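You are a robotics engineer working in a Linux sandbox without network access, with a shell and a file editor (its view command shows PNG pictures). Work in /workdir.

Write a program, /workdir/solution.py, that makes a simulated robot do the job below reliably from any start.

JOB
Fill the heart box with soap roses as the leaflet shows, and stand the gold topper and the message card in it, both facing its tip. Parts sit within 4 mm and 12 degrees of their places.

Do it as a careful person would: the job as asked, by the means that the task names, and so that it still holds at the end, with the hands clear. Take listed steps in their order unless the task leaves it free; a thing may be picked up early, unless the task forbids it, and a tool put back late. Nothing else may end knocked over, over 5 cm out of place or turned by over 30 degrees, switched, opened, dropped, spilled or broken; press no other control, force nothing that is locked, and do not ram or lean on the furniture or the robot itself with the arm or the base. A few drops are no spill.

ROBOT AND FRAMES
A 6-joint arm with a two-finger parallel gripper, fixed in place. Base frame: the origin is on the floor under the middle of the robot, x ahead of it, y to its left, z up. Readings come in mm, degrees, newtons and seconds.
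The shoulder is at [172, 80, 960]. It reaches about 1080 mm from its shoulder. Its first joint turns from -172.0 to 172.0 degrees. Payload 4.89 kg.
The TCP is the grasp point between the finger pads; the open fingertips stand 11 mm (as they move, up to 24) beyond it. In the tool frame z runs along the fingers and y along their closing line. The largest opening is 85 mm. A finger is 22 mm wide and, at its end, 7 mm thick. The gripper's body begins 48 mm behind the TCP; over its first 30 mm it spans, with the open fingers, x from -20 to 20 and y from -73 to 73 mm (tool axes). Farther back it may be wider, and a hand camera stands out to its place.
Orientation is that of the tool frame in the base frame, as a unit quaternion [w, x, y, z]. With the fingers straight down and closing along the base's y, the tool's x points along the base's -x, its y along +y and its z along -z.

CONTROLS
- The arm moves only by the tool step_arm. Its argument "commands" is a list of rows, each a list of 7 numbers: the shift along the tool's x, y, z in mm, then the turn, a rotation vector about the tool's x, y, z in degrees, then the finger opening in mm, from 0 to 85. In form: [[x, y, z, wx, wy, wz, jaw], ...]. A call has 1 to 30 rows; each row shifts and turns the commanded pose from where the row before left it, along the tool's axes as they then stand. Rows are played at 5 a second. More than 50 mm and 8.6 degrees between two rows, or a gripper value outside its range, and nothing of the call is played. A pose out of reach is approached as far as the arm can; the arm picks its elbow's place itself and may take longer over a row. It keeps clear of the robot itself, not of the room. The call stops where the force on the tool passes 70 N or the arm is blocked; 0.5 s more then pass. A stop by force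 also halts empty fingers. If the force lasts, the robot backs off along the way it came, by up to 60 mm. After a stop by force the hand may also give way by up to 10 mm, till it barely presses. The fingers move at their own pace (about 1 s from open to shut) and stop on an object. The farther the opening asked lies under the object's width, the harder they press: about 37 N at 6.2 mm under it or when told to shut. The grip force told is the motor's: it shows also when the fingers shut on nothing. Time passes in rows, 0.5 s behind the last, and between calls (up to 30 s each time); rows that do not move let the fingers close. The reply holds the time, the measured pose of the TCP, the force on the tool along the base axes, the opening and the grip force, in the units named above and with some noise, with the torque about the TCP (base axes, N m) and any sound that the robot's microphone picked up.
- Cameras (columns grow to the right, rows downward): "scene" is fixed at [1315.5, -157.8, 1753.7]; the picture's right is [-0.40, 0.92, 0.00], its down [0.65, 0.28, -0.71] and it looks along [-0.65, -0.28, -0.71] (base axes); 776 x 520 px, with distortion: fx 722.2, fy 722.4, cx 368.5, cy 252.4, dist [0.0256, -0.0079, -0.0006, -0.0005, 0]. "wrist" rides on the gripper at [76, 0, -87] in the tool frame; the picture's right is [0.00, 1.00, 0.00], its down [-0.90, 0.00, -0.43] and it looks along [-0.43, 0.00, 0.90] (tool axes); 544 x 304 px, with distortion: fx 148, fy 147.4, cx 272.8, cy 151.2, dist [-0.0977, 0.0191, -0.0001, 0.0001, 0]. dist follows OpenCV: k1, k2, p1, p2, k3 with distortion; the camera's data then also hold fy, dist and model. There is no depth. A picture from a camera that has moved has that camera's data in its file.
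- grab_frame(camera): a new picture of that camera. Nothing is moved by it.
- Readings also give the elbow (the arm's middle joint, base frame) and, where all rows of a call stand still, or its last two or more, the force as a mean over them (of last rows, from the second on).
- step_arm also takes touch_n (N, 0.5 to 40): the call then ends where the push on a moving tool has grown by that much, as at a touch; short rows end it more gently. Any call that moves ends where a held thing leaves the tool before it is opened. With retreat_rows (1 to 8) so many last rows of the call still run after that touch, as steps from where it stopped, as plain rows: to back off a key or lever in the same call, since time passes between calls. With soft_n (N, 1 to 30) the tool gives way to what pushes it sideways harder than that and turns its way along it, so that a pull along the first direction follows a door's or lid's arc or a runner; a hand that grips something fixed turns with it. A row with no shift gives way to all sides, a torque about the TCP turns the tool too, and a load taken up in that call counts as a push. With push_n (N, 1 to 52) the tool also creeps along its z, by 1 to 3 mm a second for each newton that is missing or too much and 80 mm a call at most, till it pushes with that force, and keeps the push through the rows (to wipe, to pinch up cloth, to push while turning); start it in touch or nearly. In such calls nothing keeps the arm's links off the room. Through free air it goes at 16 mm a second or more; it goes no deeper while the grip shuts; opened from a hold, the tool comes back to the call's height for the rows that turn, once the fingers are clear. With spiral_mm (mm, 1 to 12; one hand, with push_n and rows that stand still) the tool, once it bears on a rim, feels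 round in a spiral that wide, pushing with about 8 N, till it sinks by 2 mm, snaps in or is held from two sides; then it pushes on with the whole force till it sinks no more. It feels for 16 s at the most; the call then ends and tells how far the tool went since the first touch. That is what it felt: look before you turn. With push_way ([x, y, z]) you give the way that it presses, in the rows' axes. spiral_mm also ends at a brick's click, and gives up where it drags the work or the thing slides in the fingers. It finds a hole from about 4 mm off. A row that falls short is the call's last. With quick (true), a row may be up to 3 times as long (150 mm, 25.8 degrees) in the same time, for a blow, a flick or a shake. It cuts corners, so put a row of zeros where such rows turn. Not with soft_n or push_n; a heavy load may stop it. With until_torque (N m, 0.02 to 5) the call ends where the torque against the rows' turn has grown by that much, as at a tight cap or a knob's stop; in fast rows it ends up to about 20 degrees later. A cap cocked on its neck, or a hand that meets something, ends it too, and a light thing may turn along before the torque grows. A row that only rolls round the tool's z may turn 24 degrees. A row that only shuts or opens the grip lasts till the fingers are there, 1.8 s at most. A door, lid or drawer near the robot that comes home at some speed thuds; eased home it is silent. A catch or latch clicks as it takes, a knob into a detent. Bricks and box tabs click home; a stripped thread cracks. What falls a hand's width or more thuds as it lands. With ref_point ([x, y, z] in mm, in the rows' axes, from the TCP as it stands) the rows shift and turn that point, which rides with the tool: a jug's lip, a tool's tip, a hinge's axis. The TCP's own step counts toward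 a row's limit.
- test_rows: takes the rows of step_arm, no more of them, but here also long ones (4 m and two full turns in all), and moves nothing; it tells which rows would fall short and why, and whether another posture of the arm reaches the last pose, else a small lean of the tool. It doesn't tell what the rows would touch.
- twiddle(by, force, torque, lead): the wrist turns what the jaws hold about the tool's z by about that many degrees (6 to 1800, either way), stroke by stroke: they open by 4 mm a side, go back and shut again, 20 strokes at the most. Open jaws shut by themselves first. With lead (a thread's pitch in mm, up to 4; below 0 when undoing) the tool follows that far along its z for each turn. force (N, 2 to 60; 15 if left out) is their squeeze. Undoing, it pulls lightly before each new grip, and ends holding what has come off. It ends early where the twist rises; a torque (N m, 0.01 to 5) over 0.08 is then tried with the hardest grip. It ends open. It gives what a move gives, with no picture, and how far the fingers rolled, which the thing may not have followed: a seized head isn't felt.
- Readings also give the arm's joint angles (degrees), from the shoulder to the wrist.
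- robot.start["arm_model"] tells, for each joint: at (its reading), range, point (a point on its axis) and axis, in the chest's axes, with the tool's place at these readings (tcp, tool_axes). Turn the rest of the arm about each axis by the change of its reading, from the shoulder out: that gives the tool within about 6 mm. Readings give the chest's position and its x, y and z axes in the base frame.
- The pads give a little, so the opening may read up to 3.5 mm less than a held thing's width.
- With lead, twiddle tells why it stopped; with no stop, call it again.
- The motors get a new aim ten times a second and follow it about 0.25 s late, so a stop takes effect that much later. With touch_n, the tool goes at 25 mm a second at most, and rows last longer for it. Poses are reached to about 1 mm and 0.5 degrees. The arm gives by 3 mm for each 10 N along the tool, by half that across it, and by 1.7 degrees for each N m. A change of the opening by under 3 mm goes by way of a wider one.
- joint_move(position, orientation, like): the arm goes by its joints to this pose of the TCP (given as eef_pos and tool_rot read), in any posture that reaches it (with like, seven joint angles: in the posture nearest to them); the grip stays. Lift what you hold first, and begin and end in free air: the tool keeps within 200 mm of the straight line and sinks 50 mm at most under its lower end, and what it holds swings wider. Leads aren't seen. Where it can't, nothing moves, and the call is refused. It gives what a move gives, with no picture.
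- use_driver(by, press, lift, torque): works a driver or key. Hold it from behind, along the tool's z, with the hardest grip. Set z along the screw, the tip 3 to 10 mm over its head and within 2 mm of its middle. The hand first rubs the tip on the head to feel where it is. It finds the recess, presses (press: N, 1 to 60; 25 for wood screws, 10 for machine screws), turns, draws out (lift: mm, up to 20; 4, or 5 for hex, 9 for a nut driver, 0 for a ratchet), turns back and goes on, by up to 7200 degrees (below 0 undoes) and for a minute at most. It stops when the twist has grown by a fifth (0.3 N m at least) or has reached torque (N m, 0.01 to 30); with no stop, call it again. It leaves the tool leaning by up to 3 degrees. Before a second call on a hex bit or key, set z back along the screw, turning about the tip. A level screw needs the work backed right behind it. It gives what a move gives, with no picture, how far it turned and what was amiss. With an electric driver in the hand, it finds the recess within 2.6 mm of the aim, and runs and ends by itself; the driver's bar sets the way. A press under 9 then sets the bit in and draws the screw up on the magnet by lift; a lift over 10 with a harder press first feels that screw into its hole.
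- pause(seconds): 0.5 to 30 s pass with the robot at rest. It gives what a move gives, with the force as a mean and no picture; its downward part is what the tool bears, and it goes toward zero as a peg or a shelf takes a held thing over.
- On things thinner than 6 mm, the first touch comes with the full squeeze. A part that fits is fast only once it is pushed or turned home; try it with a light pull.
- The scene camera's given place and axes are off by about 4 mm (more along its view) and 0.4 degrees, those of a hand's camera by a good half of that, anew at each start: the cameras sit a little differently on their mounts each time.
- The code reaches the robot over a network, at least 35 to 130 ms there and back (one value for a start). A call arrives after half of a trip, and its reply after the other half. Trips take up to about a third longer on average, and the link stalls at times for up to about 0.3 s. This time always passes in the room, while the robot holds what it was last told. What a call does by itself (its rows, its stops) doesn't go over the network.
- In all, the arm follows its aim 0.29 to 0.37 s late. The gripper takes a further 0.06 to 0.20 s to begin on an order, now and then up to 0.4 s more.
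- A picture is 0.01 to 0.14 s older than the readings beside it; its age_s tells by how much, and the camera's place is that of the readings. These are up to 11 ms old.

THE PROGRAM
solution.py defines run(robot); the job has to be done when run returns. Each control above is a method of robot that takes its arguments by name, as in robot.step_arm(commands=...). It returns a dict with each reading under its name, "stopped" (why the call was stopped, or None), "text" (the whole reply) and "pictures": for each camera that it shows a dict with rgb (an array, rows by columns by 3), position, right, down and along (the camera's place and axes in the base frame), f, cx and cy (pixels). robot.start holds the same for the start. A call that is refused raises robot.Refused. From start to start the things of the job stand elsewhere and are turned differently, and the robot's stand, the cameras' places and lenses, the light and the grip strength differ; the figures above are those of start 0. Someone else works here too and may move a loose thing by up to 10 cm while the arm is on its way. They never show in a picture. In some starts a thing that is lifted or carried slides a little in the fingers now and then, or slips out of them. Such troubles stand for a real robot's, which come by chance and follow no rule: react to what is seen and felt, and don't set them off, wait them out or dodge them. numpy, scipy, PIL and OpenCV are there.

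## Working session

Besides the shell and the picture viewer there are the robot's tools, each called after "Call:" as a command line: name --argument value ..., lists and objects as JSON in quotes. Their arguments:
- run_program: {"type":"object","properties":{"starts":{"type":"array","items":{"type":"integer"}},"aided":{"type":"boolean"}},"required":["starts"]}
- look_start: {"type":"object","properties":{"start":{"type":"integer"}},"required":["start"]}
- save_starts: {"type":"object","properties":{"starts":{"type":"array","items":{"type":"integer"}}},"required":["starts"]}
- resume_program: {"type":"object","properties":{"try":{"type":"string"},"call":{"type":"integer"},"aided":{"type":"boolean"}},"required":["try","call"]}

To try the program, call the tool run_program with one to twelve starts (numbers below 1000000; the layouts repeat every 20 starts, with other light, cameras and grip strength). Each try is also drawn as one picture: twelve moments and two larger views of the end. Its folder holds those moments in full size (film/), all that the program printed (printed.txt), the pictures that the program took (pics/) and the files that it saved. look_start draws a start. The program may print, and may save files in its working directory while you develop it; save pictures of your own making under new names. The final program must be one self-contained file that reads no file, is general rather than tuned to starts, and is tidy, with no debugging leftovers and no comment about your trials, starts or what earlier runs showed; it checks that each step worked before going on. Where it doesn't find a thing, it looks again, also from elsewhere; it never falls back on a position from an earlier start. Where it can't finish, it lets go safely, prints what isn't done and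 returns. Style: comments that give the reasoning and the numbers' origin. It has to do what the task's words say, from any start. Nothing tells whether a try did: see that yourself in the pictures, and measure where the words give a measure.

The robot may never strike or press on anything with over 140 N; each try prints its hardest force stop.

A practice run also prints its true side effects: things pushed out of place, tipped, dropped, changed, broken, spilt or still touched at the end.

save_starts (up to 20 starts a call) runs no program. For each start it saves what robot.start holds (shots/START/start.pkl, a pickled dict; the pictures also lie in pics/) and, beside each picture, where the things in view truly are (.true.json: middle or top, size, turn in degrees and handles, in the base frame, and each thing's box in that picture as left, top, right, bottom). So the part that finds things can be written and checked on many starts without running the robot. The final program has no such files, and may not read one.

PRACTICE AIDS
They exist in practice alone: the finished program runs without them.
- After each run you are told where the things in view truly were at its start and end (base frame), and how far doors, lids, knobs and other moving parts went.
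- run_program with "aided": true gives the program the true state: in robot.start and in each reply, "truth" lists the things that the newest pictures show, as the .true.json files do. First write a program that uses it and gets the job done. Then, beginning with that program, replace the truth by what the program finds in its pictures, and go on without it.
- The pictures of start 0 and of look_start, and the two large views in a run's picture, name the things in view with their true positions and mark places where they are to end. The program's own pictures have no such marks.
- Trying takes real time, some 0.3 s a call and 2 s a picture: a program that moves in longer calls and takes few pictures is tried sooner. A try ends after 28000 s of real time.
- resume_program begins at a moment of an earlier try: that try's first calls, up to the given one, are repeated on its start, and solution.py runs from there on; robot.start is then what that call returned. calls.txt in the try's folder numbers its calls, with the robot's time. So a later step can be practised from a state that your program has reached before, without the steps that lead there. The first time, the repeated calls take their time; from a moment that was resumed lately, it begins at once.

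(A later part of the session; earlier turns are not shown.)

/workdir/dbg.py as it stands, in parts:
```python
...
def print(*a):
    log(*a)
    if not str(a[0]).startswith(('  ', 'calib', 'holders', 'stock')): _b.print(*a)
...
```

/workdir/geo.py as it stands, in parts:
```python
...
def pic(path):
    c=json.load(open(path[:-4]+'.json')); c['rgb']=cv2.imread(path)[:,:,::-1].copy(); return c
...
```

View /workdir/runs/015_start5/ends.png

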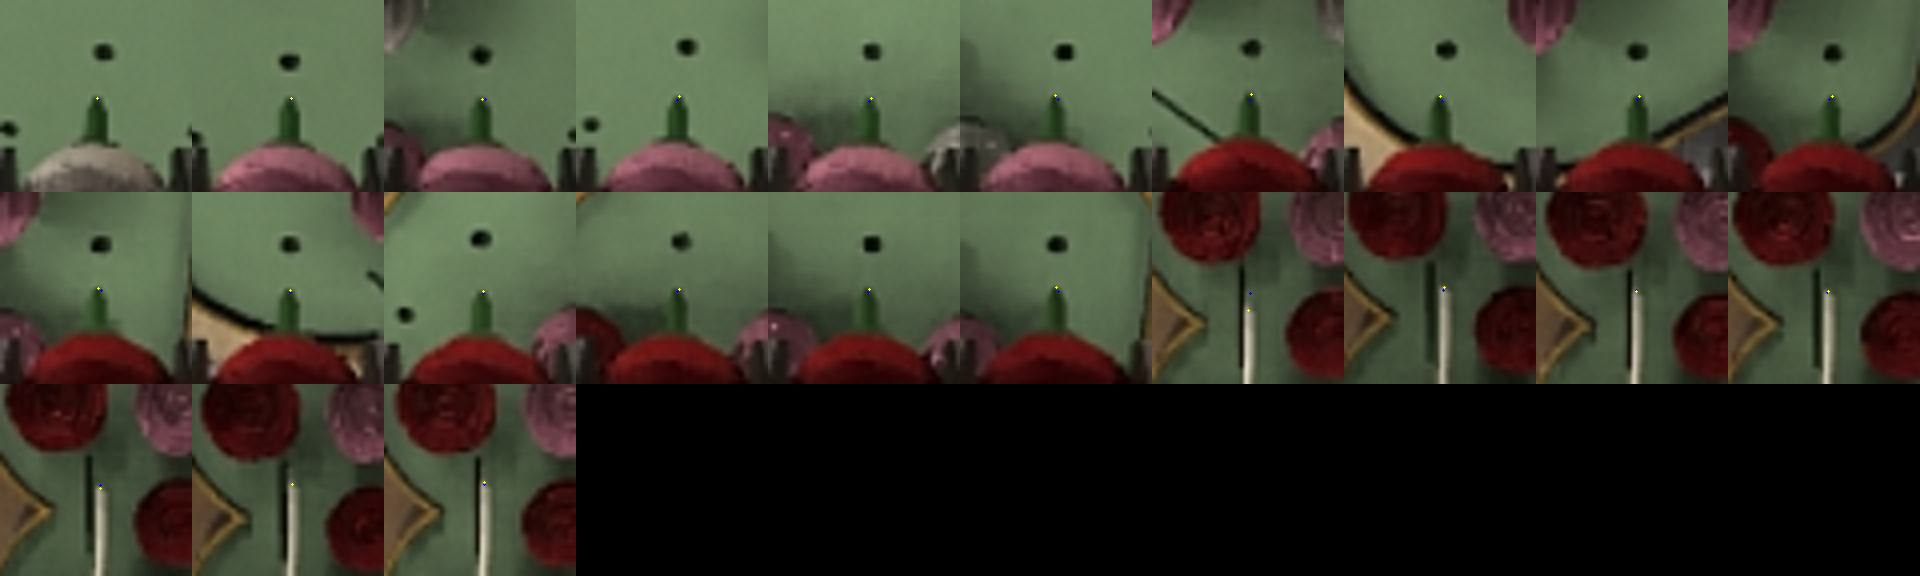

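```bash
cd /workdir && sed -n 458,530p runs/015_start5/log.txt | cut -c1-170; python3 -c "
import cv2,numpy as np
a=cv2.imread('runs/015_start5/pics/663_scene.png'); b=cv2.imread('runs/015_start5/pics/662_wrist.png'); c=cv2.imread('runs/015_start5/pics/633_wrist.png')
print(a.shape)
cv2.imwrite('v/a.png',np.vstack([cv2.resize(a,None,fx=2,fy=2,interpolation=cv2.INTER_CUBIC)[200:900,:1500], cv2.resize(c,None,fx=3,fy=3,interpolation=cv2.INTER_CUBIC)[150:900,:1500]]))
"; ls runs/015_start5/pics | grep -v wrist; cat runs/015_start5/pics/663_scene.json | head -30
```

```text
pressed 2.6 -0.4
   mv 571.6 [ 504.1 -395.1  858.1] [0.2 0.4 1. ] w 0.1 31.5 [-0.3, 0.7, 0.5] [0.01, 0.0, 0.0] None
   mv 573.8 [ 504.1 -395.1  858.1] [-0.   0.3  1. ] w 84.7 0.0 [0.1, 0.4, 0.2] [0.0, -0.01, 0.01] None
   mv 575.1 [ 504.1 -395.1  922.1] [ 2.3 -0.1  0.7] w 84.7 0.0 [0.2, -0.4, 0.8] [-0.01, 0.0, -0.05] None
   mv 577.7 [ 283.6 -331.3  924.3] [-0.6 -2.6 -1. ] w 84.7 0.0 [-0.6, 0.3, 0.6] [0.02, 0.0, 0.02] None
  message 0.95 1.36
   mv 581.0 [ 283.9 -380.1  922.1] [ 0.5 -0.8  0.2] w 84.7 0.0 [0.7, 0.8, -0.1] [-0.01, 0.01, 0.0] None
   mv 582.7 [ 283.9 -380.1  913.1] [ 0.4 -0.8 -0.1] w 30.0 0.1 [-0.2, 0.0, -0.7] [0.0, -0.02, 0.0] None
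   mv 583.9 [ 283.9 -380.1  898.1] [-0.3 -0.1 -0.1] w 30.0 0.0 [0.1, 0.0, -0.9] [0.01, 0.02, 0.02] None
   mv 586.0 [ 283.9 -380.1  868.1] [0.5 0.6 0.5] w 30.0 0.0 [0.4, 1.5, 0.5] [-0.02, 0.01, -0.03] None
   mv 587.2 [ 283.4 -380.7  867.7] [ 1.  -0.4  0.9] w 30.0 0.0 [-0.2, -0.2, 0.0] [-0.03, -0.03, -0.02] None
   mv 588.4 [ 283.  -379.8  867.2] [ 0.8 -0.4  1.4] w 30.0 0.1 [0.5, 0.1, 0.4] [0.01, 0.02, -0.02] None
   mv 590.4 [ 283.  -379.8  867.2] [ 0.8 -0.4  1.4] w 1.7 33.1 [1.1, 0.2, 1.4] [0.02, 0.0, 0.01] None
   mv 592.6 [ 283.  -379.8  885.2] [ 0.6 -0.2  1.2] w 1.7 33.0 [-0.1, -0.3, 0.5] [-0.02, 0.0, -0.01] None
   mv 593.8 [ 283.  -379.8  953.6] [ 0.8  2.4 -1. ] w 1.7 33.3 [-0.1, 0.3, -0.1] [-0.01, 0.04, -0.03] None
   mv 596.3 [ 582.3 -571.1  953.6] [ 0.7  0.2 -2.4] w 1.7 32.5 [0.3, -0.3, 0.0] [0.03, -0.02, 0.01] None
   mv 597.7 [ 582.3 -571.1  949.6] [-0.2 -0.6 -1.9] w 1.7 32.6 [-0.1, -0.2, -0.2] [-0.02, 0.03, -0.01] None
  moved? 0.458 0.458
  slot [-19.5  22. ] 0.78 0.24 0.82
   mv 599.4 [ 582.3 -571.1  953.6] [-0.1 -0.5 -0.7] w 1.7 32.5 [0.7, 0.3, 0.3] [0.0, -0.01, 0.02] None
   mv 600.6 [ 507.4 -566.5  953.6] [ 0.4 -2.5  0.1] w 1.7 32.2 [-0.4, -0.3, 0.8] [0.0, 0.0, 0.0] None
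   mv 602.0 [ 507.4 -566.5  949.6] [ 0.6 -1.  -0.1] w 1.7 32.7 [-0.7, 0.2, -0.4] [-0.02, -0.01, -0.01] None
  end [-0.57  4.29] 0.2
  foot moved [-6.68 -0.77 -0.23]
   mv 603.2 [ 508.1 -570.5  949.8] [ 1.1 -1.2 -0.2] w 1.7 32.5 [0.0, -0.2, 0.3] [0.02, -0.02, 0.05] None
   mv 605.4 [ 508.1 -570.5  919.8] [ 0.5 -0.4 -0.2] w 1.7 33.0 [0.3, 0.4, -0.6] [-0.01, -0.01, 0.0] None
   mv 606.6 [ 508.5 -571.2  917.6] [ 0.7 -0.4  0.5] w 1.7 32.2 [-0.6, 0.3, -0.3] [0.0, -0.01, 0.01] None
   mv 607.7 [ 508.4 -571.2  916.8] [0.3 0.3 0.3] w 1.7 32.5 [-0.4, 0.1, -0.2] [-0.01, 0.0, 0.01] None
   mv 608.9 [ 508.6 -571.9  916.7] [ 0.5  0.2 -0.8] w 1.7 32.9 [0.1, -0.1, -0.1] [-0.02, 0.03, 0.01] None
   mv 610.1 [ 508.6 -571.9  917.7] [ 1.2  0.8 -0.1] w 1.7 32.6 [0.1, 0.0, 0.6] [-0.02, 0.01, -0.04] None
   mv 611.3 [ 507.9 -572.4  917.3] [0.9 0.4 0.2] w 1.7 32.5 [0.3, 0.5, -0.6] [-0.01, 0.01, -0.02] None
   mv 612.5 [ 508.1 -572.2  916.9] [ 0.8  0.4 -0.5] w 1.7 32.8 [0.1, 0.6, -0.5] [-0.02, -0.01, 0.03] None
  aimed [-0.13 -0.1   1.82]
   mv 614.3 [ 508.1 -572.2  908.9] [0.8 0.2 4.4] w 1.7 32.8 [-0.1, -0.3, -0.3] [-0.01, -0.02, 0.0] stopped in row 6: the force on the tool chang
  sunk 1.3 [-0.1 -0.3 -1.3]
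   mv 615.2 [ 508.9 -572.   916.3] [ 1.2  0.9 -0.6] w 1.7 33.2 [-0.4, -0.7, 0.6] [-0.1, 0.03, -0.01] None
   mv 616.2 [ 508.9 -572.   952.1] [0.6 1.7 1.7] w 1.7 33.3 [-0.4, 0.2, 0.5] [0.0, -0.03, 0.01] None
   mv 617.4 [ 576.9 -569.6  952.1] [0.4 1.4 1.6] w 1.7 32.7 [0.2, 0.5, -0.3] [0.0, 0.0, -0.02] None
   mv 618.9 [ 576.9 -569.6  948.1] [-0.1  1.5  1.7] w 1.7 32.5 [0.3, -0.4, -0.1] [-0.01, 0.01, 0.01] None
  moved? 0.463 0.463
  slot [-21.5  20.5] -0.22 0.57 0.77
   mv 620.5 [ 576.9 -569.6  952.1] [-0.1  1.3  0.7] w 1.7 33.0 [-0.4, 0.1, 1.0] [0.01, 0.01, 0.05] None
   mv 621.7 [ 500.3 -566.   952.1] [0.5 1.7 1. ] w 1.7 32.8 [-0.2, 0.0, -0.2] [0.0, -0.02, -0.03] None
   mv 623.1 [ 500.3 -566.   948.1] [0.6 1.5 0.6] w 1.7 32.9 [-0.7, 0.5, -1.2] [0.0, 0.0, -0.01] None
  end [ 0.16 -0.79] 0.21
  foot moved [1.23 0.23 0.08]
   mv 624.3 [ 507.5 -573.3  948.2] [0.4 0.6 0.6] w 1.7 32.8 [-0.5, -0.1, 0.1] [-0.05, 0.03, 0.01] None
   mv 626.5 [ 507.5 -573.3  917.8] [0.8 1.5 1.9] w 1.7 32.9 [-0.9, -0.2, -0.4] [-0.02, -0.03, 0.07] None
   mv 627.9 [ 507.3 -573.1  914.4] [0.4 0.3 0.6] w 1.7 32.7 [-0.3, -0.4, -0.3] [0.0, 0.01, -0.05] None
   mv 629.0 [ 507.6 -572.2  915.1] [0.7 0.2 1. ] w 1.7 33.3 [0.1, -0.1, 0.1] [-0.02, -0.01, 0.01] None
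   mv 630.2 [ 507.5 -571.9  914.9] [0.8 1.2 0.8] w 1.7 32.5 [-0.1, -0.3, 0.8] [0.04, 0.0, -0.02] None
   mv 631.4 [ 507.3 -572.7  915. ] [0.2 1.1 0.4] w 1.7 32.1 [-1.2, -0.4, 0.0] [0.03, 0.03, -0.02] None
   mv 632.6 [ 507.8 -572.8  915.3] [ 0.3  0.8 -0. ] w 1.7 33.2 [-0.3, -0.6, -0.6] [-0.01, 0.01, -0.02] None
   mv 633.8 [ 507.8 -572.5  915.8] [ 0.9 -0.5 -0.5] w 1.7 32.4 [1.1, 1.4, -0.6] [0.04, 0.02, -0.01] None
  aimed [ 0.61 -1.33  1.99]
   mv 635.5 [ 507.8 -572.5  907.8] [0.5 0.1 5.6] w 1.7 32.7 [-1.3, 0.4, 0.9] [-0.01, 0.03, 0.0] stopped in row 6: the force on the tool chang
  sunk -0.1 [-0.  -0.7  0.1]
   mv 636.5 [ 508.3 -572.4  916.4] [-0.1  0.  -0.3] w 1.7 32.9 [0.9, 0.2, 0.2] [0.0, -0.04, -0.01] None
   mv 637.7 [ 508.2 -571.8  916.2] [-0.7 -0.  -0.6] w 1.7 32.7 [0.3, 0.8, 0.0] [0.03, -0.07, 0.02] None
   mv 638.9 [ 508.7 -571.7  916.5] [-0.3  0.9  0. ] w 1.7 33.1 [0.5, 0.1, -0.8] [-0.04, 0.01, -0.04] None
   mv 640.0 [ 508.4 -572.4  916. ] [-0.2 -0.  -0.5] w 1.7 33.2 [-0.1, 0.5, -0.8] [-0.02, -0.01, 0.04] None
   mv 641.2 [ 508.4 -571.8  916.3] [-0.1 -0.6 -0.7] w 1.7 32.6 [-0.2, -0.1, -0.7] [0.03, 0.02, -0.01] None
   mv 642.4 [ 508.2 -571.2  916.6] [-0.8 -0.3 -1. ] w 1.7 32.9 [0.3, 0.3, 0.1] [0.02, -0.01, 0.01] None
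   mv 643.6 [ 508.8 -571.3  916.8] [-0.6  0.3 -0.2] w 1.7 32.8 [0.2, -0.2, -0.6] [-0.02, 0.0, -0.02] None
  aimed [0.11 0.67 3.2 ]
   mv 645.1 [ 508.8 -571.3  908.8] [-0.3  0.4  6.9] w 1.7 32.8 [0.6, -0.2, 1.5] [0.01, -0.05, -0.01] stopped in row 5: the force on the tool chang
  sunk -2.3 [0.4 0.8 2.3]
   mv 646.1 [ 508.5 -570.9  918.7] [0.1 0.3 0.3] w 1.7 33.0 [-0.1, 0.0, 0.1] [-0.01, 0.03, -0.01] None
   mv 647.1 [ 508.5 -570.9  954.5] [-0.5 -1.4  0.2] w 1.7 32.8 [0.1, -0.1, -0.6] [-0.01, 0.01, 0.01] None
   mv 648.3 [ 577.5 -570.   954.5] [-0.2 -2.1  2. ] w 1.7 32.5 [-0.6, 0.1, -0.4] [-0.01, 0.02, 0.02] None
   mv 649.6 [ 577.5 -570.   950.5] [ 0.5 -1.6  2.7] w 1.7 33.0 [-1.0, -0.3, -0.3] [-0.01, -0.03, -0.04] None
  moved? 0.462 0.462
  slot [-20.9  20. ] -0.24 0.11 0.71
(520, 776, 3)
000_scene.json
000_scene.png
663_scene.json
663_scene.png
{"position": [-65.5, 121.7, 1923.5], "right": [-0.6986, -0.7155, 0.0], "down": [-0.5569, 0.5437, -0.6279], "along": [0.4493, -0.4387, -0.7783], "f": 722.2, "cx": 368.5, "cy": 252.4, "fy": 722.4, "dist": [0.0256, -0.0079, -0.0006, -0.0005, 0], "model": "radial", "age_s": 0.017}
```

View /workdir/v/a.png

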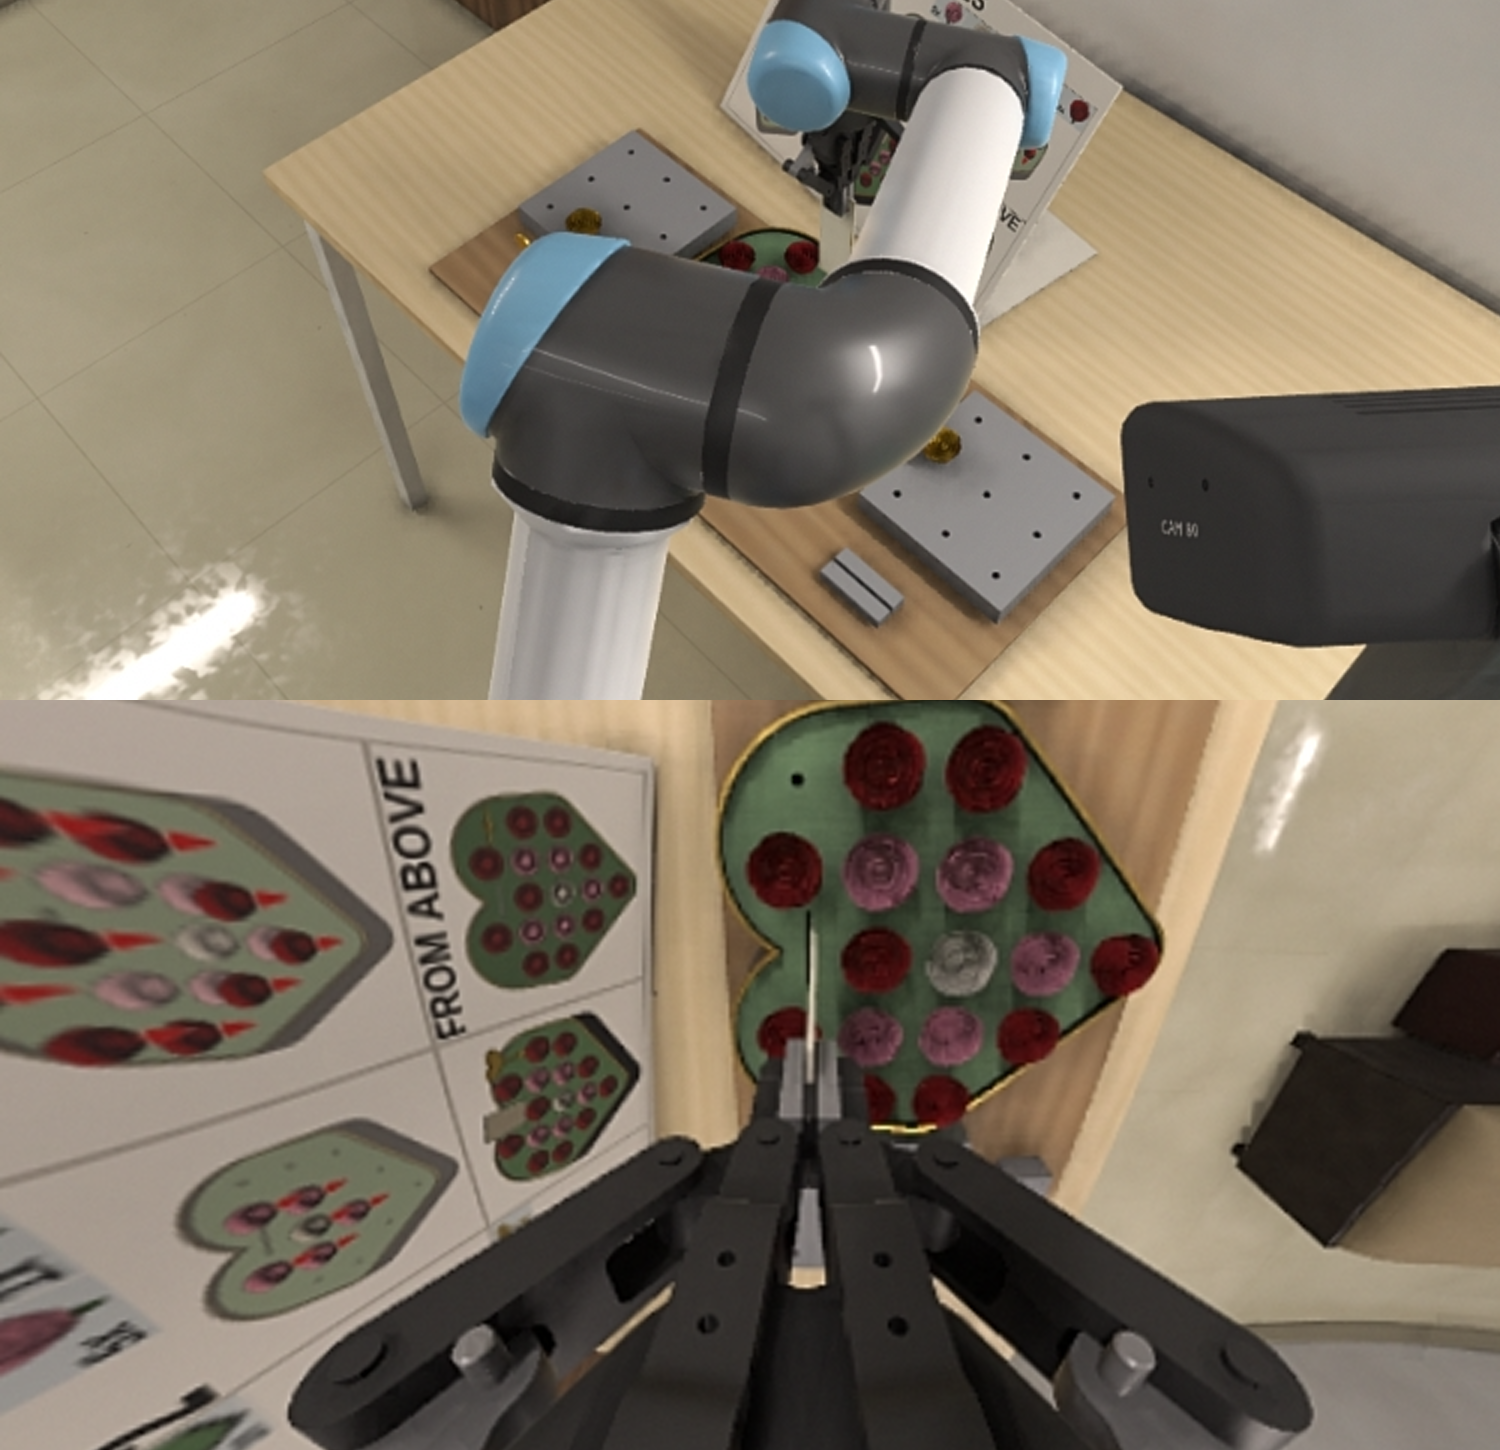

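```bash
cd /workdir && ls shots/5 shots/5/pics; python3 -c "
import json,glob
for f in glob.glob('shots/5/**/*.true.json',recursive=True):
    t=json.load(open(f)); print(f,type(t), list(t)[:5] if isinstance(t,dict) else len(t))
    for x in (t['things'] if isinstance(t,dict) and 'things' in t else t):
        if 'rose' not in str(x): print(x)
"; sed -n 440,482p runs/015_start5/calls.txt | cut -c1-140; cat probe.py | head -40
```

```text
shots/5:
pics
start.pkl

shots/5/pics:
000_scene.json
000_scene.png
000_scene.true.json
000_wrist.json
000_wrist.png
000_wrist.true.json
shots/5/pics/000_wrist.true.json <class 'dict'> ['time_s', 'things']
shots/5/pics/000_scene.true.json <class 'dict'> ['time_s', 'things']
440 638.9 s step_arm
441 640.0 s step_arm
442 641.2 s step_arm
443 642.4 s step_arm
444 643.6 s step_arm
445 645.1 s step_arm
446 646.1 s step_arm
447 647.1 s step_arm
448 648.3 s step_arm
449 649.6 s step_arm
450 649.8 s grab_frame
451 651.2 s step_arm
452 652.4 s step_arm
453 653.8 s step_arm
454 653.9 s grab_frame
455 655.0 s step_arm
456 657.0 s step_arm
457 658.2 s step_arm
458 659.4 s step_arm
459 660.6 s step_arm
460 661.8 s step_arm
461 663.9 s step_arm
462 664.9 s step_arm
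463 666.0 s step_arm
464 667.2 s step_arm
465 668.2 s step_arm
466 669.4 s step_arm
467 670.6 s step_arm
468 671.8 s step_arm
469 673.0 s step_arm
470 674.1 s step_arm
471 675.3 s step_arm
472 677.2 s step_arm
473 678.2 s step_arm
474 679.4 s step_arm
475 680.8 s step_arm
476 681.8 s step_arm
477 682.8 s step_arm
478 684.1 s step_arm
479 685.5 s step_arm
480 685.6 s grab_frame
481 687.3 s step_arm
482 688.5 s step_arm
def run(robot):
    a=Arm(robot); P=np.array([285,-380,868.])
    a.jaw=30
    def ft(n):
        r=robot.pause(seconds=1); a.read(r); _b.print(n,a.place-P,round(yaw_of(a.turn.apply([1,0,0])),2),r['ft_force'],r['torque'],a.width)
    for dyaw,dy in ((0,0),(1,0),(0,1.5),(2,0)):
        a.go(P+30*UP,hand(180+dyaw),jaw=30); a.go(P+(0,dy,0)); a.settle(np.zeros(3),P+(0,dy,0),.4); ft('open'); a.go(jaw=0,rest=2); ft(f'shut {dyaw} {dy}')
        s=a.move(a.aim+8*UP,step=2,touch_n=3); ft('up '+str(s)[:18]); a.go(np.r_[a.aim[:2],868],step=3); a.go(jaw=30)
```

```bash
cd /workdir && python3 -c "
import json,glob
for s in (0,1,5):
  for f in glob.glob(f'shots/{s}/**/*.true.json',recursive=True):
    t=json.load(open(f)); print(f, len(t['things']))
    if s==0:
      for x in t['things']: print(str(x)[:330])
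" | head -50; grep -n "60[0-9]\.. s\|59[0-9]\.. s\|58[0-9]\.. s\|57[0-9]\.. s" runs/015_start5/calls.txt
```

```text
shots/0/pics/000_wrist.true.json 16
{'name': 'red soap rose', 'centre': [700.0, -580.0, 776.0], 'size': [37.0, 37.0, 49.0], 'yaw': 180.0, 'tilt': 0, 'foot_top_z': [752.0, 801.0]}
{'name': 'red soap rose', 'centre': [816.0, -580.0, 776.0], 'size': [37.0, 37.0, 49.0], 'yaw': 180.0, 'tilt': 0, 'foot_top_z': [752.0, 801.0]}
{'name': 'red soap rose', 'centre': [758.0, -522.0, 776.0], 'size': [37.0, 37.0, 49.0], 'yaw': 180.0, 'tilt': 0, 'foot_top_z': [752.0, 801.0]}
{'name': 'pink soap rose', 'centre': [758.0, -580.0, 776.0], 'size': [37.0, 37.0, 49.0], 'yaw': 180.0, 'tilt': 0, 'foot_top_z': [752.0, 801.0]}
{'name': 'red soap rose', 'centre': [700.0, -464.0, 776.0], 'size': [37.0, 37.0, 49.0], 'yaw': 180.0, 'tilt': 0, 'foot_top_z': [752.0, 801.0], 'box': [215, 200, 224, 212]}
{'name': 'pink soap rose', 'centre': [816.0, -522.0, 776.0], 'size': [37.0, 37.0, 49.0], 'yaw': 180.0, 'tilt': 0, 'foot_top_z': [752.0, 801.0]}
{'name': 'red soap rose', 'centre': [816.0, -464.0, 776.0], 'size': [37.0, 37.0, 49.0], 'yaw': 180.0, 'tilt': 0, 'foot_top_z': [752.0, 801.0], 'box': [218, 224, 229, 235]}
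{'name': 'red soap rose', 'centre': [262.0, -580.0, 776.0], 'size': [37.0, 37.0, 49.0], 'yaw': 180.0, 'tilt': 0, 'foot_top_z': [752.0, 801.0], 'box': [110, 19, 137, 45]}
{'name': 'pink soap rose', 'centre': [320.0, -580.0, 776.0], 'size': [37.0, 37.0, 49.0], 'yaw': 180.0, 'tilt': 0, 'foot_top_z': [752.0, 801.0], 'box': [123, 55, 145, 78]}
{'name': 'white soap rose', 'centre': [700.0, -522.0, 776.0], 'size': [37.0, 37.0, 49.0], 'yaw': 180.0, 'tilt': 0, 'foot_top_z': [752.0, 801.0]}
{'name': 'pink soap rose', 'centre': [262.0, -522.0, 776.0], 'size': [37.0, 37.0, 49.0], 'yaw': 180.0, 'tilt': 0, 'foot_top_z': [752.0, 801.0], 'box': [140, 18, 164, 44]}
{'name': 'red soap rose', 'centre': [204.0, -580.0, 776.0], 'size': [37.0, 37.0, 49.0], 'yaw': 180.0, 'tilt': 0, 'foot_top_z': [752.0, 801.0], 'box': [84, -35, 123, 5]}
{'name': 'red soap rose', 'centre': [204.0, -522.0, 776.0], 'size': [37.0, 37.0, 49.0], 'yaw': 180.0, 'tilt': 0, 'foot_top_z': [752.0, 801.0], 'box': [125, -29, 154, 5]}
{'name': 'pink soap rose', 'centre': [262.0, -464.0, 776.0], 'size': [37.0, 37.0, 49.0], 'yaw': 180.0, 'tilt': 0, 'foot_top_z': [752.0, 801.0], 'box': [169, 16, 193, 42]}
{'name': 'red soap rose', 'centre': [320.0, -464.0, 776.0], 'size': [37.0, 37.0, 49.0], 'yaw': 180.0, 'tilt': 0, 'foot_top_z': [752.0, 801.0], 'box': [175, 52, 197, 74]}
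{'name': 'red soap rose', 'centre': [204.0, -464.0, 776.0], 'size': [37.0, 37.0, 49.0], 'yaw': 180.0, 'tilt': 0, 'foot_top_z': [752.0, 801.0], 'box': [160, -28, 186, 4]}
shots/0/pics/000_scene.true.json 16
{'name': 'red soap rose', 'centre': [700.0, -580.0, 776.0], 'size': [37.0, 37.0, 49.0], 'yaw': 180.0, 'tilt': 0, 'foot_top_z': [752.0, 801.0], 'box': [267, 336, 290, 356]}
{'name': 'red soap rose', 'centre': [816.0, -580.0, 776.0], 'size': [37.0, 37.0, 49.0], 'yaw': 180.0, 'tilt': 0, 'foot_top_z': [752.0, 801.0], 'box': [231, 390, 255, 413]}
{'name': 'red soap rose', 'centre': [758.0, -522.0, 776.0], 'size': [37.0, 37.0, 49.0], 'yaw': 180.0, 'tilt': 0, 'foot_top_z': [752.0, 801.0], 'box': [281, 374, 306, 396]}
{'name': 'pink soap rose', 'centre': [758.0, -580.0, 776.0], 'size': [37.0, 37.0, 49.0], 'yaw': 180.0, 'tilt': 0, 'foot_top_z': [752.0, 801.0], 'box': [249, 362, 273, 384]}
{'name': 'red soap rose', 'centre': [700.0, -464.0, 776.0], 'size': [37.0, 37.0, 49.0], 'yaw': 180.0, 'tilt': 0, 'foot_top_z': [752.0, 801.0], 'box': [330, 358, 354, 379]}
{'name': 'pink soap rose', 'centre': [816.0, -522.0, 776.0], 'size': [37.0, 37.0, 49.0], 'yaw': 180.0, 'tilt': 0, 'foot_top_z': [752.0, 801.0], 'box': [264, 403, 289, 426]}
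{'name': 'red soap rose', 'centre': [816.0, -464.0, 776.0], 'size': [37.0, 37.0, 49.0], 'yaw': 180.0, 'tilt': 0, 'foot_top_z': [752.0, 801.0], 'box': [298, 415, 324, 439]}
{'name': 'red soap rose', 'centre': [262.0, -580.0, 776.0], 'size': [37.0, 37.0, 49.0], 'yaw': 180.0, 'tilt': 0, 'foot_top_z': [752.0, 801.0], 'box': [370, 181, 389, 197]}
{'name': 'pink soap rose', 'centre': [320.0, -580.0, 776.0], 'size': [37.0, 37.0, 49.0], 'yaw': 180.0, 'tilt': 0, 'foot_top_z': [752.0, 801.0], 'box': [359, 198, 378, 214]}
{'name': 'white soap rose', 'centre': [700.0, -522.0, 776.0], 'size': [37.0, 37.0, 49.0], 'yaw': 180.0, 'tilt': 0, 'foot_top_z': [752.0, 801.0], 'box': [298, 347, 322, 368]}
{'name': 'pink soap rose', 'centre': [262.0, -522.0, 776.0], 'size': [37.0, 37.0, 49.0], 'yaw': 180.0, 'tilt': 0, 'foot_top_z': [752.0, 801.0], 'box': [396, 187, 416, 204]}
{'name': 'red soap rose', 'centre': [204.0, -580.0, 776.0], 'size': [37.0, 37.0, 49.0], 'yaw': 180.0, 'tilt': 0, 'foot_top_z': [752.0, 801.0], 'box': [381, 164, 399, 181]}
{'name': 'red soap rose', 'centre': [204.0, -522.0, 776.0], 'size': [37.0, 37.0, 49.0], 'yaw': 180.0, 'tilt': 0, 'foot_top_z': [752.0, 801.0], 'box': [407, 170, 425, 187]}
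{'name': 'pink soap rose', 'centre': [262.0, -464.0, 776.0], 'size': [37.0, 37.0, 49.0], 'yaw': 180.0, 'tilt': 0, 'foot_top_z': [752.0, 801.0], 'box': [423, 195, 443, 212]}
{'name': 'red soap rose', 'centre': [320.0, -464.0, 776.0], 'size': [37.0, 37.0, 49.0], 'yaw': 180.0, 'tilt': 0, 'foot_top_z': [752.0, 801.0], 'box': [413, 213, 433, 230]}
{'name': 'red soap rose', 'centre': [204.0, -464.0, 776.0], 'size': [37.0, 37.0, 49.0], 'yaw': 180.0, 'tilt': 0, 'foot_top_z': [752.0, 801.0], 'box': [433, 177, 452, 194]}
shots/1/pics/000_wrist.true.json 16
shots/1/pics/000_scene.true.json 16
shots/5/pics/000_wrist.true.json 16
shots/5/pics/000_scene.true.json 16
388:388 570.5 s step_arm
389:389 571.6 s step_arm
390:390 573.8 s step_arm
391:391 573.9 s test_rows
392:392 575.1 s step_arm
393:393 577.7 s step_arm
394:394 577.8 s grab_frame
395:395 581.0 s step_arm
396:396 582.7 s step_arm
397:397 583.9 s step_arm
398:398 586.0 s step_arm
399:399 587.2 s step_arm
400:400 588.4 s step_arm
401:401 590.4 s step_arm
402:402 592.6 s step_arm
403:403 593.8 s step_arm
404:404 596.3 s step_arm
405:405 597.7 s step_arm
406:406 597.8 s grab_frame
407:407 599.4 s step_arm
408:408 600.6 s step_arm
409:409 602.0 s step_arm
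410:410 602.1 s grab_frame
411:411 603.2 s step_arm
412:412 605.4 s step_arm
413:413 606.6 s step_arm
414:414 607.7 s step_arm
415:415 608.9 s step_arm
```

```bash
cd /workdir && for d in runs/01[2-5]_start*; do echo $d; awk '/message/{f=1} f' $d/log.txt | grep -v "^   mv" | grep -E "slot|end|foot moved|sunk|pressed" | head -14 | tr '\n' ';' | cut -c1-520; echo; done; python3 -c "
import cv2,numpy as np
ims=[]
for n in (394,406,410,429):
    import glob
    f=sorted(glob.glob('runs/015_start5/pics/*wrist.png'),key=lambda f:abs(int(f.split('/')[-1][:3])-n))[0]; print(f)
    a=cv2.imread(f); ims.append(cv2.resize(a[70:230,212:332],None,fx=4,fy=4,interpolation=cv2.INTER_CUBIC))
cv2.imwrite('v/a.png',np.hstack(ims))
"
```

```text
runs/012_start2

runs/013_start2

runs/014_start0
  slot [-21.5  19. ] 1.49 -0.31 0.39;  end [-0.21 -0.81] 0.19;  foot moved [ 1.3  -0.28 -0.  ];  sunk 0.1 [-0.1 -1.3 -0.1];  slot [-21.5  20.5] 1.32 -0.65 0.43;  end [-0.23  0.17] 0.11;  foot moved [-0.28 -0.33 -0.  ];  sunk 25.8 [  1.    0.2 -25.8];card try 1 sunk 25.8 tilt 0.4;  end [-0.33  0.47] 0.24;  foot moved [-0.68 -0.43  0.25];  sunk 22.0 [  0.5  -0.  -22. ];

runs/014_start1
  slot [-21.5  20. ] -0.06 0.41 0.53;  end [-0.02 -0.62] 0.23;  foot moved [ 0.96 -0.03 -0.01];  sunk 21.8 [  0.3  -0.9 -21.8];card try 0 sunk 21.8 tilt 0.6;  end [0.62 1.02] 0.27;  foot moved [-1.44  0.79  0.5 ];  sunk 22.0 [ -1.1   0.2 -22. ];

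runs/014_start4
  slot [-19.4  22. ] 0.92 0.41 0.63;  end [-0.42  1.58] 0.08;  sunk -0.1 [ 0.6 -0.1  0.1];  slot [-18.7  23. ] 0.78 0.09 0.62;  end [-0.42  1.78] 0.08;  sunk 0.1 [ 0.9 -0.3 -0.1];  slot [-18.5  22.5] 0.73 0.52 0.6;  end [0.58 1.98] 0.18;  foot moved [-3.1   0.8  -0.05];  sunk 25.9 [ -1.3  -0.3 -25.9];card try 2 sunk 25.9 tilt 1.7;  end [-0.24  0.56] 0.29;  foot moved [-0.78 -0.3   0.28];  sunk 22.1 [ -0.7  -0.2 -22.1];

runs/015_start3
  slot [-19.6  22. ] 0.5 0.04 0.77;  end [ 0.43 -0.59] 0.21;  foot moved [ 0.93  0.6  -0.01];  sunk 26.2 [  0.3   0.3 -26.2];pressed 2.6 -0.9;  end [-0.26  0.41] 0.26;  foot moved [-0.58 -0.32  0.21];  sunk 22.1 [ -0.8   0.1 -22.1];pressed 2.6 0.1;

runs/015_start4
  slot [-19.  22.] 0.68 0.49 0.7;  end [ 0.21 -0.81] 0.18;  foot moved [ 1.27  0.29 -0.01];  sunk -0.2 [ 0.5 -0.6  0.2];  slot [-20.   19.5] 0.06 0.94 0.58;  end [0.32 0.16] 0.19;  foot moved [-0.25  0.45 -0.  ];  sunk 0.3 [-0.1 -0.4 -0.3];  sunk 25.7 [  0.3   0.  -25.7];seat 16 try 2 sunk 25.7 tilt 0.6;pressed 2.6 -0.9;  end [-0.08 -1.37] 0.2;  foot moved [ 1.92 -0.1  -0.72];  sunk 20.1 [ -1.3  -0.4 -20.1];

runs/015_start5
  slot [-19.5  22. ] 0.78 0.24 0.82;  end [-0.57  4.29] 0.2;  foot moved [-6.68 -0.77 -0.23];  sunk 1.3 [-0.1 -0.3 -1.3];  slot [-21.5  20.5] -0.22 0.57 0.77;  end [ 0.16 -0.79] 0.21;  foot moved [1.23 0.23 0.08];  sunk -0.1 [-0.  -0.7  0.1];  sunk -2.3 [0.4 0.8 2.3];  slot [-20.9  20. ] -0.24 0.11 0.71;  end [-0.15  0.12] 0.22;  foot moved [-0.19 -0.21 -0.01];  sunk 2.2 [ 0.1 -0.3 -2.2];  sunk -2.1 [ 0.5 -0.6  2.1];

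runs/015_start6
  slot [-20.8  21.5] -0.24 0.38 0.79;  end [-0.52  0.03] 0.27;  foot moved [-0.05 -0.72 -0.  ];  sunk 26.1 [ -0.    0.5 -26.1];pressed 2.6 -2.4;  end [-0.8   0.81] 0.36;  foot moved [-1.15 -0.98  0.4 ];  sunk 22.6 [  0.1  -0.1 -22.6];pressed 2.6 0.0;

runs/015_start5/pics/392_wrist.png
runs/015_start5/pics/401_wrist.png
runs/015_start5/pics/413_wrist.png
runs/015_start5/pics/424_wrist.png
```

View /workdir/v/a.png

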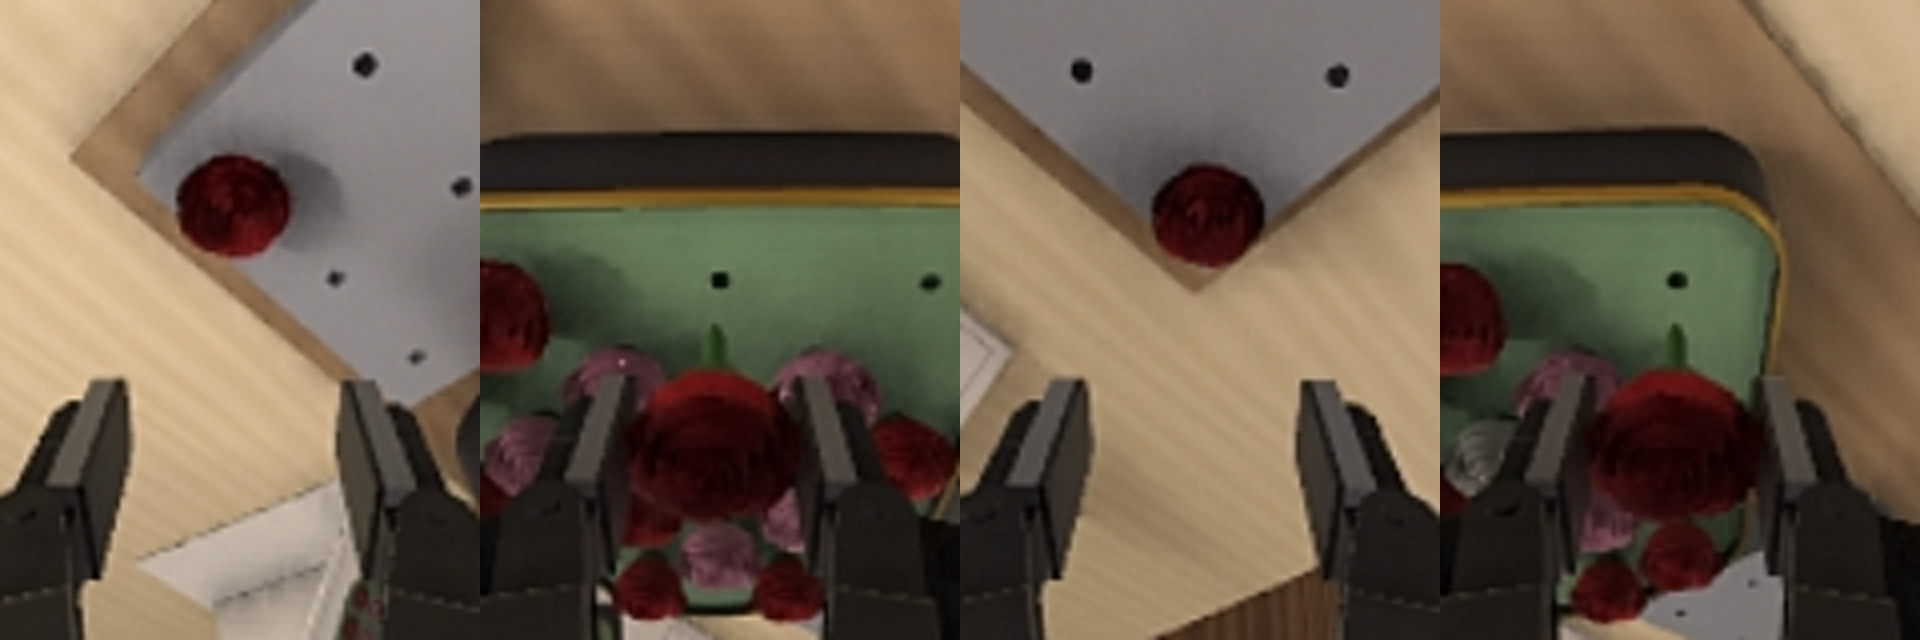

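```bash
cd /workdir && python3 -c "
import cv2,numpy as np,glob
F=sorted(glob.glob('runs/015_start5/pics/*wrist.png'))[-16:]; print(F[:5])
ims=[cv2.resize(cv2.imread(f)[50:230,222:322],None,fx=5,fy=5,interpolation=cv2.INTER_CUBIC) for f in F[:3]+F[4:5]]
cv2.imwrite('v/a.png',np.hstack(ims))
"
```

```text
['runs/015_start5/pics/442_wrist.png', 'runs/015_start5/pics/454_wrist.png', 'runs/015_start5/pics/458_wrist.png', 'runs/015_start5/pics/473_wrist.png', 'runs/015_start5/pics/477_wrist.png']
```

View /workdir/v/a.png

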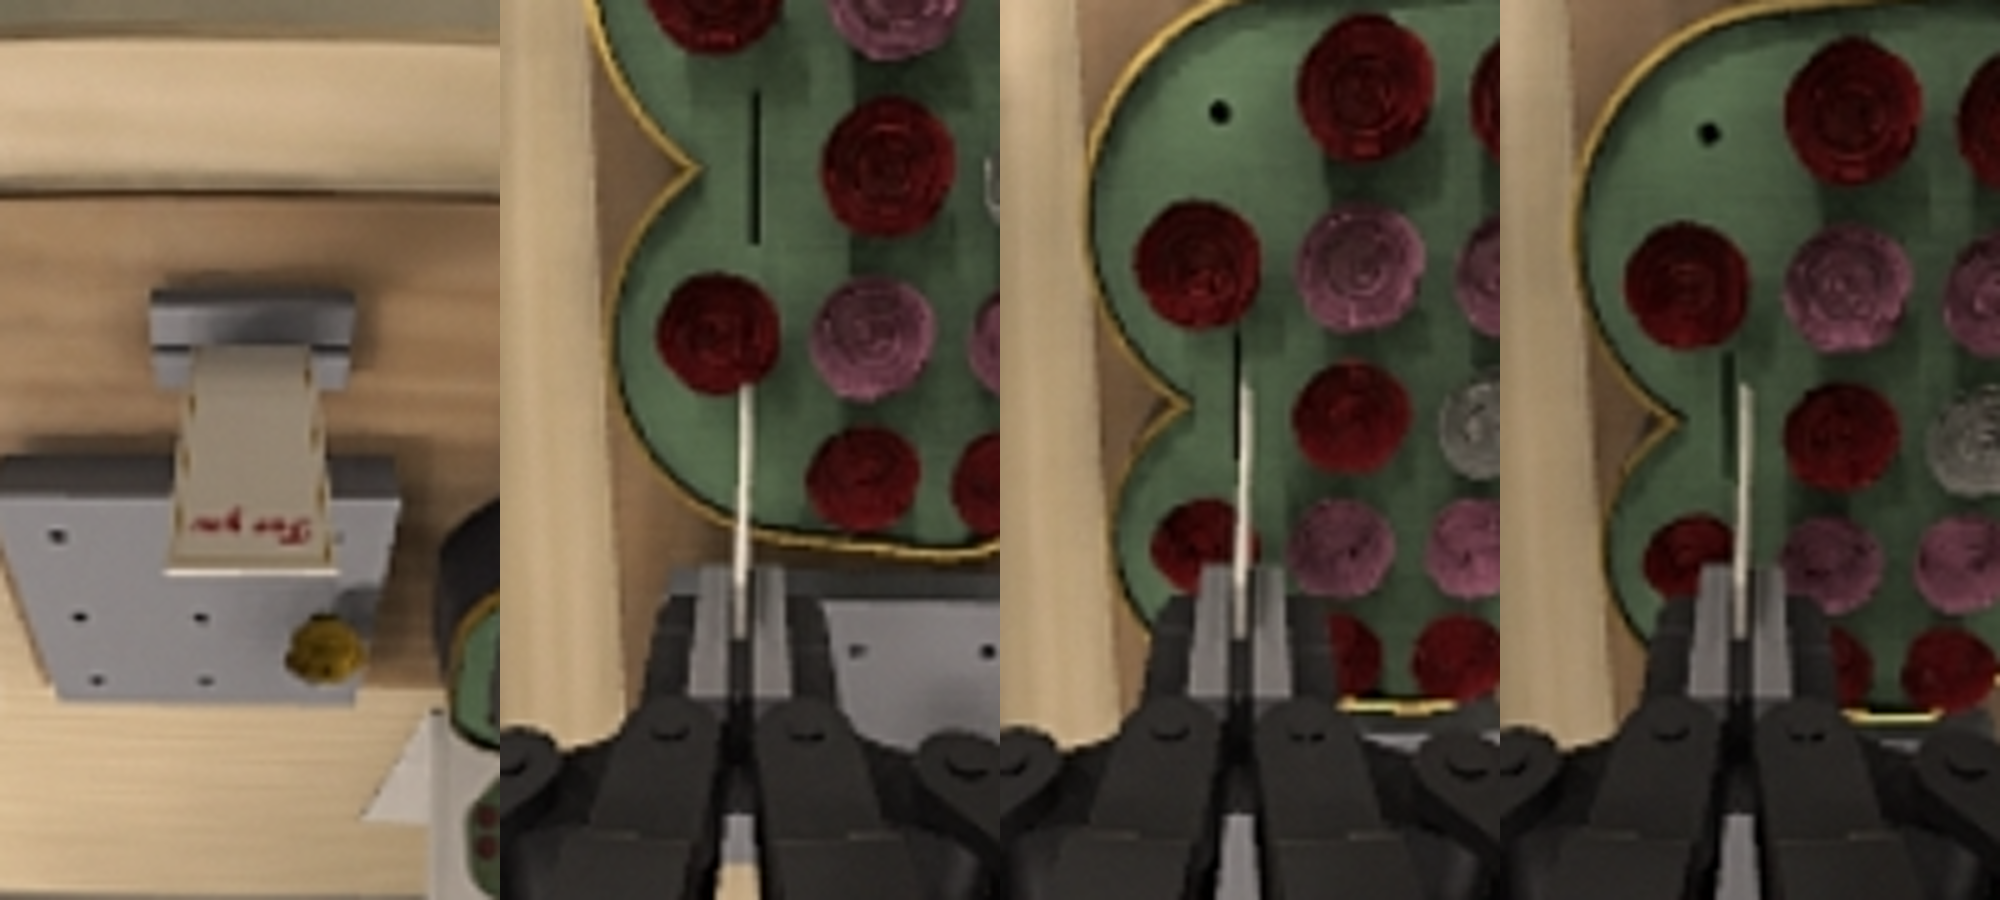

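```bash
cd /workdir && cat > t.py <<'E'
import cv2,numpy as np,glob,json
from geo import *
ims=[]
for d in ['014_start0','014_start1','014_start4','015_start3','015_start4','015_start5','015_start6']:
    k=0
    for f in sorted(glob.glob(f'runs/{d}/pics/*wrist.png')):
        c=pic(f); p=c['position']
        if abs(c['along'][2]+0.9)<0.01 and abs(p[1]+568)<12 and abs(p[2]-1036)<6 and abs(p[0]-510)<95 and abs(c['right'][1])>.99:
            k+=1
            if k<=2: ims.append(cv2.resize(c['rgb'][105:185,262:282,::-1],None,fx=7,fy=7,interpolation=cv2.INTER_CUBIC)); print(f,p)
cv2.imwrite('v/a.png',np.hstack(ims))
E
python3 t.py
```

```text
runs/014_start0/pics/471_wrist.png [505.3, -567.3, 1037.1]
runs/014_start0/pics/475_wrist.png [429.9, -559.0, 1035.9]
runs/014_start1/pics/455_wrist.png [512.5, -561.6, 1033.8]
runs/014_start4/pics/469_wrist.png [505.1, -564.1, 1036.9]
runs/014_start4/pics/488_wrist.png [507.1, -565.0, 1039.4]
runs/015_start3/pics/462_wrist.png [501.3, -568.3, 1034.1]
runs/015_start3/pics/466_wrist.png [426.7, -561.1, 1034.1]
runs/015_start4/pics/477_wrist.png [505.4, -565.8, 1036.5]
runs/015_start4/pics/481_wrist.png [429.8, -561.2, 1035.5]
runs/015_start5/pics/454_wrist.png [506.0, -572.7, 1035.0]
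runs/015_start5/pics/458_wrist.png [431.8, -568.8, 1037.0]
runs/015_start6/pics/421_wrist.png [511.4, -568.7, 1035.5]
runs/015_start6/pics/426_wrist.png [436.6, -564.8, 1036.1]
```

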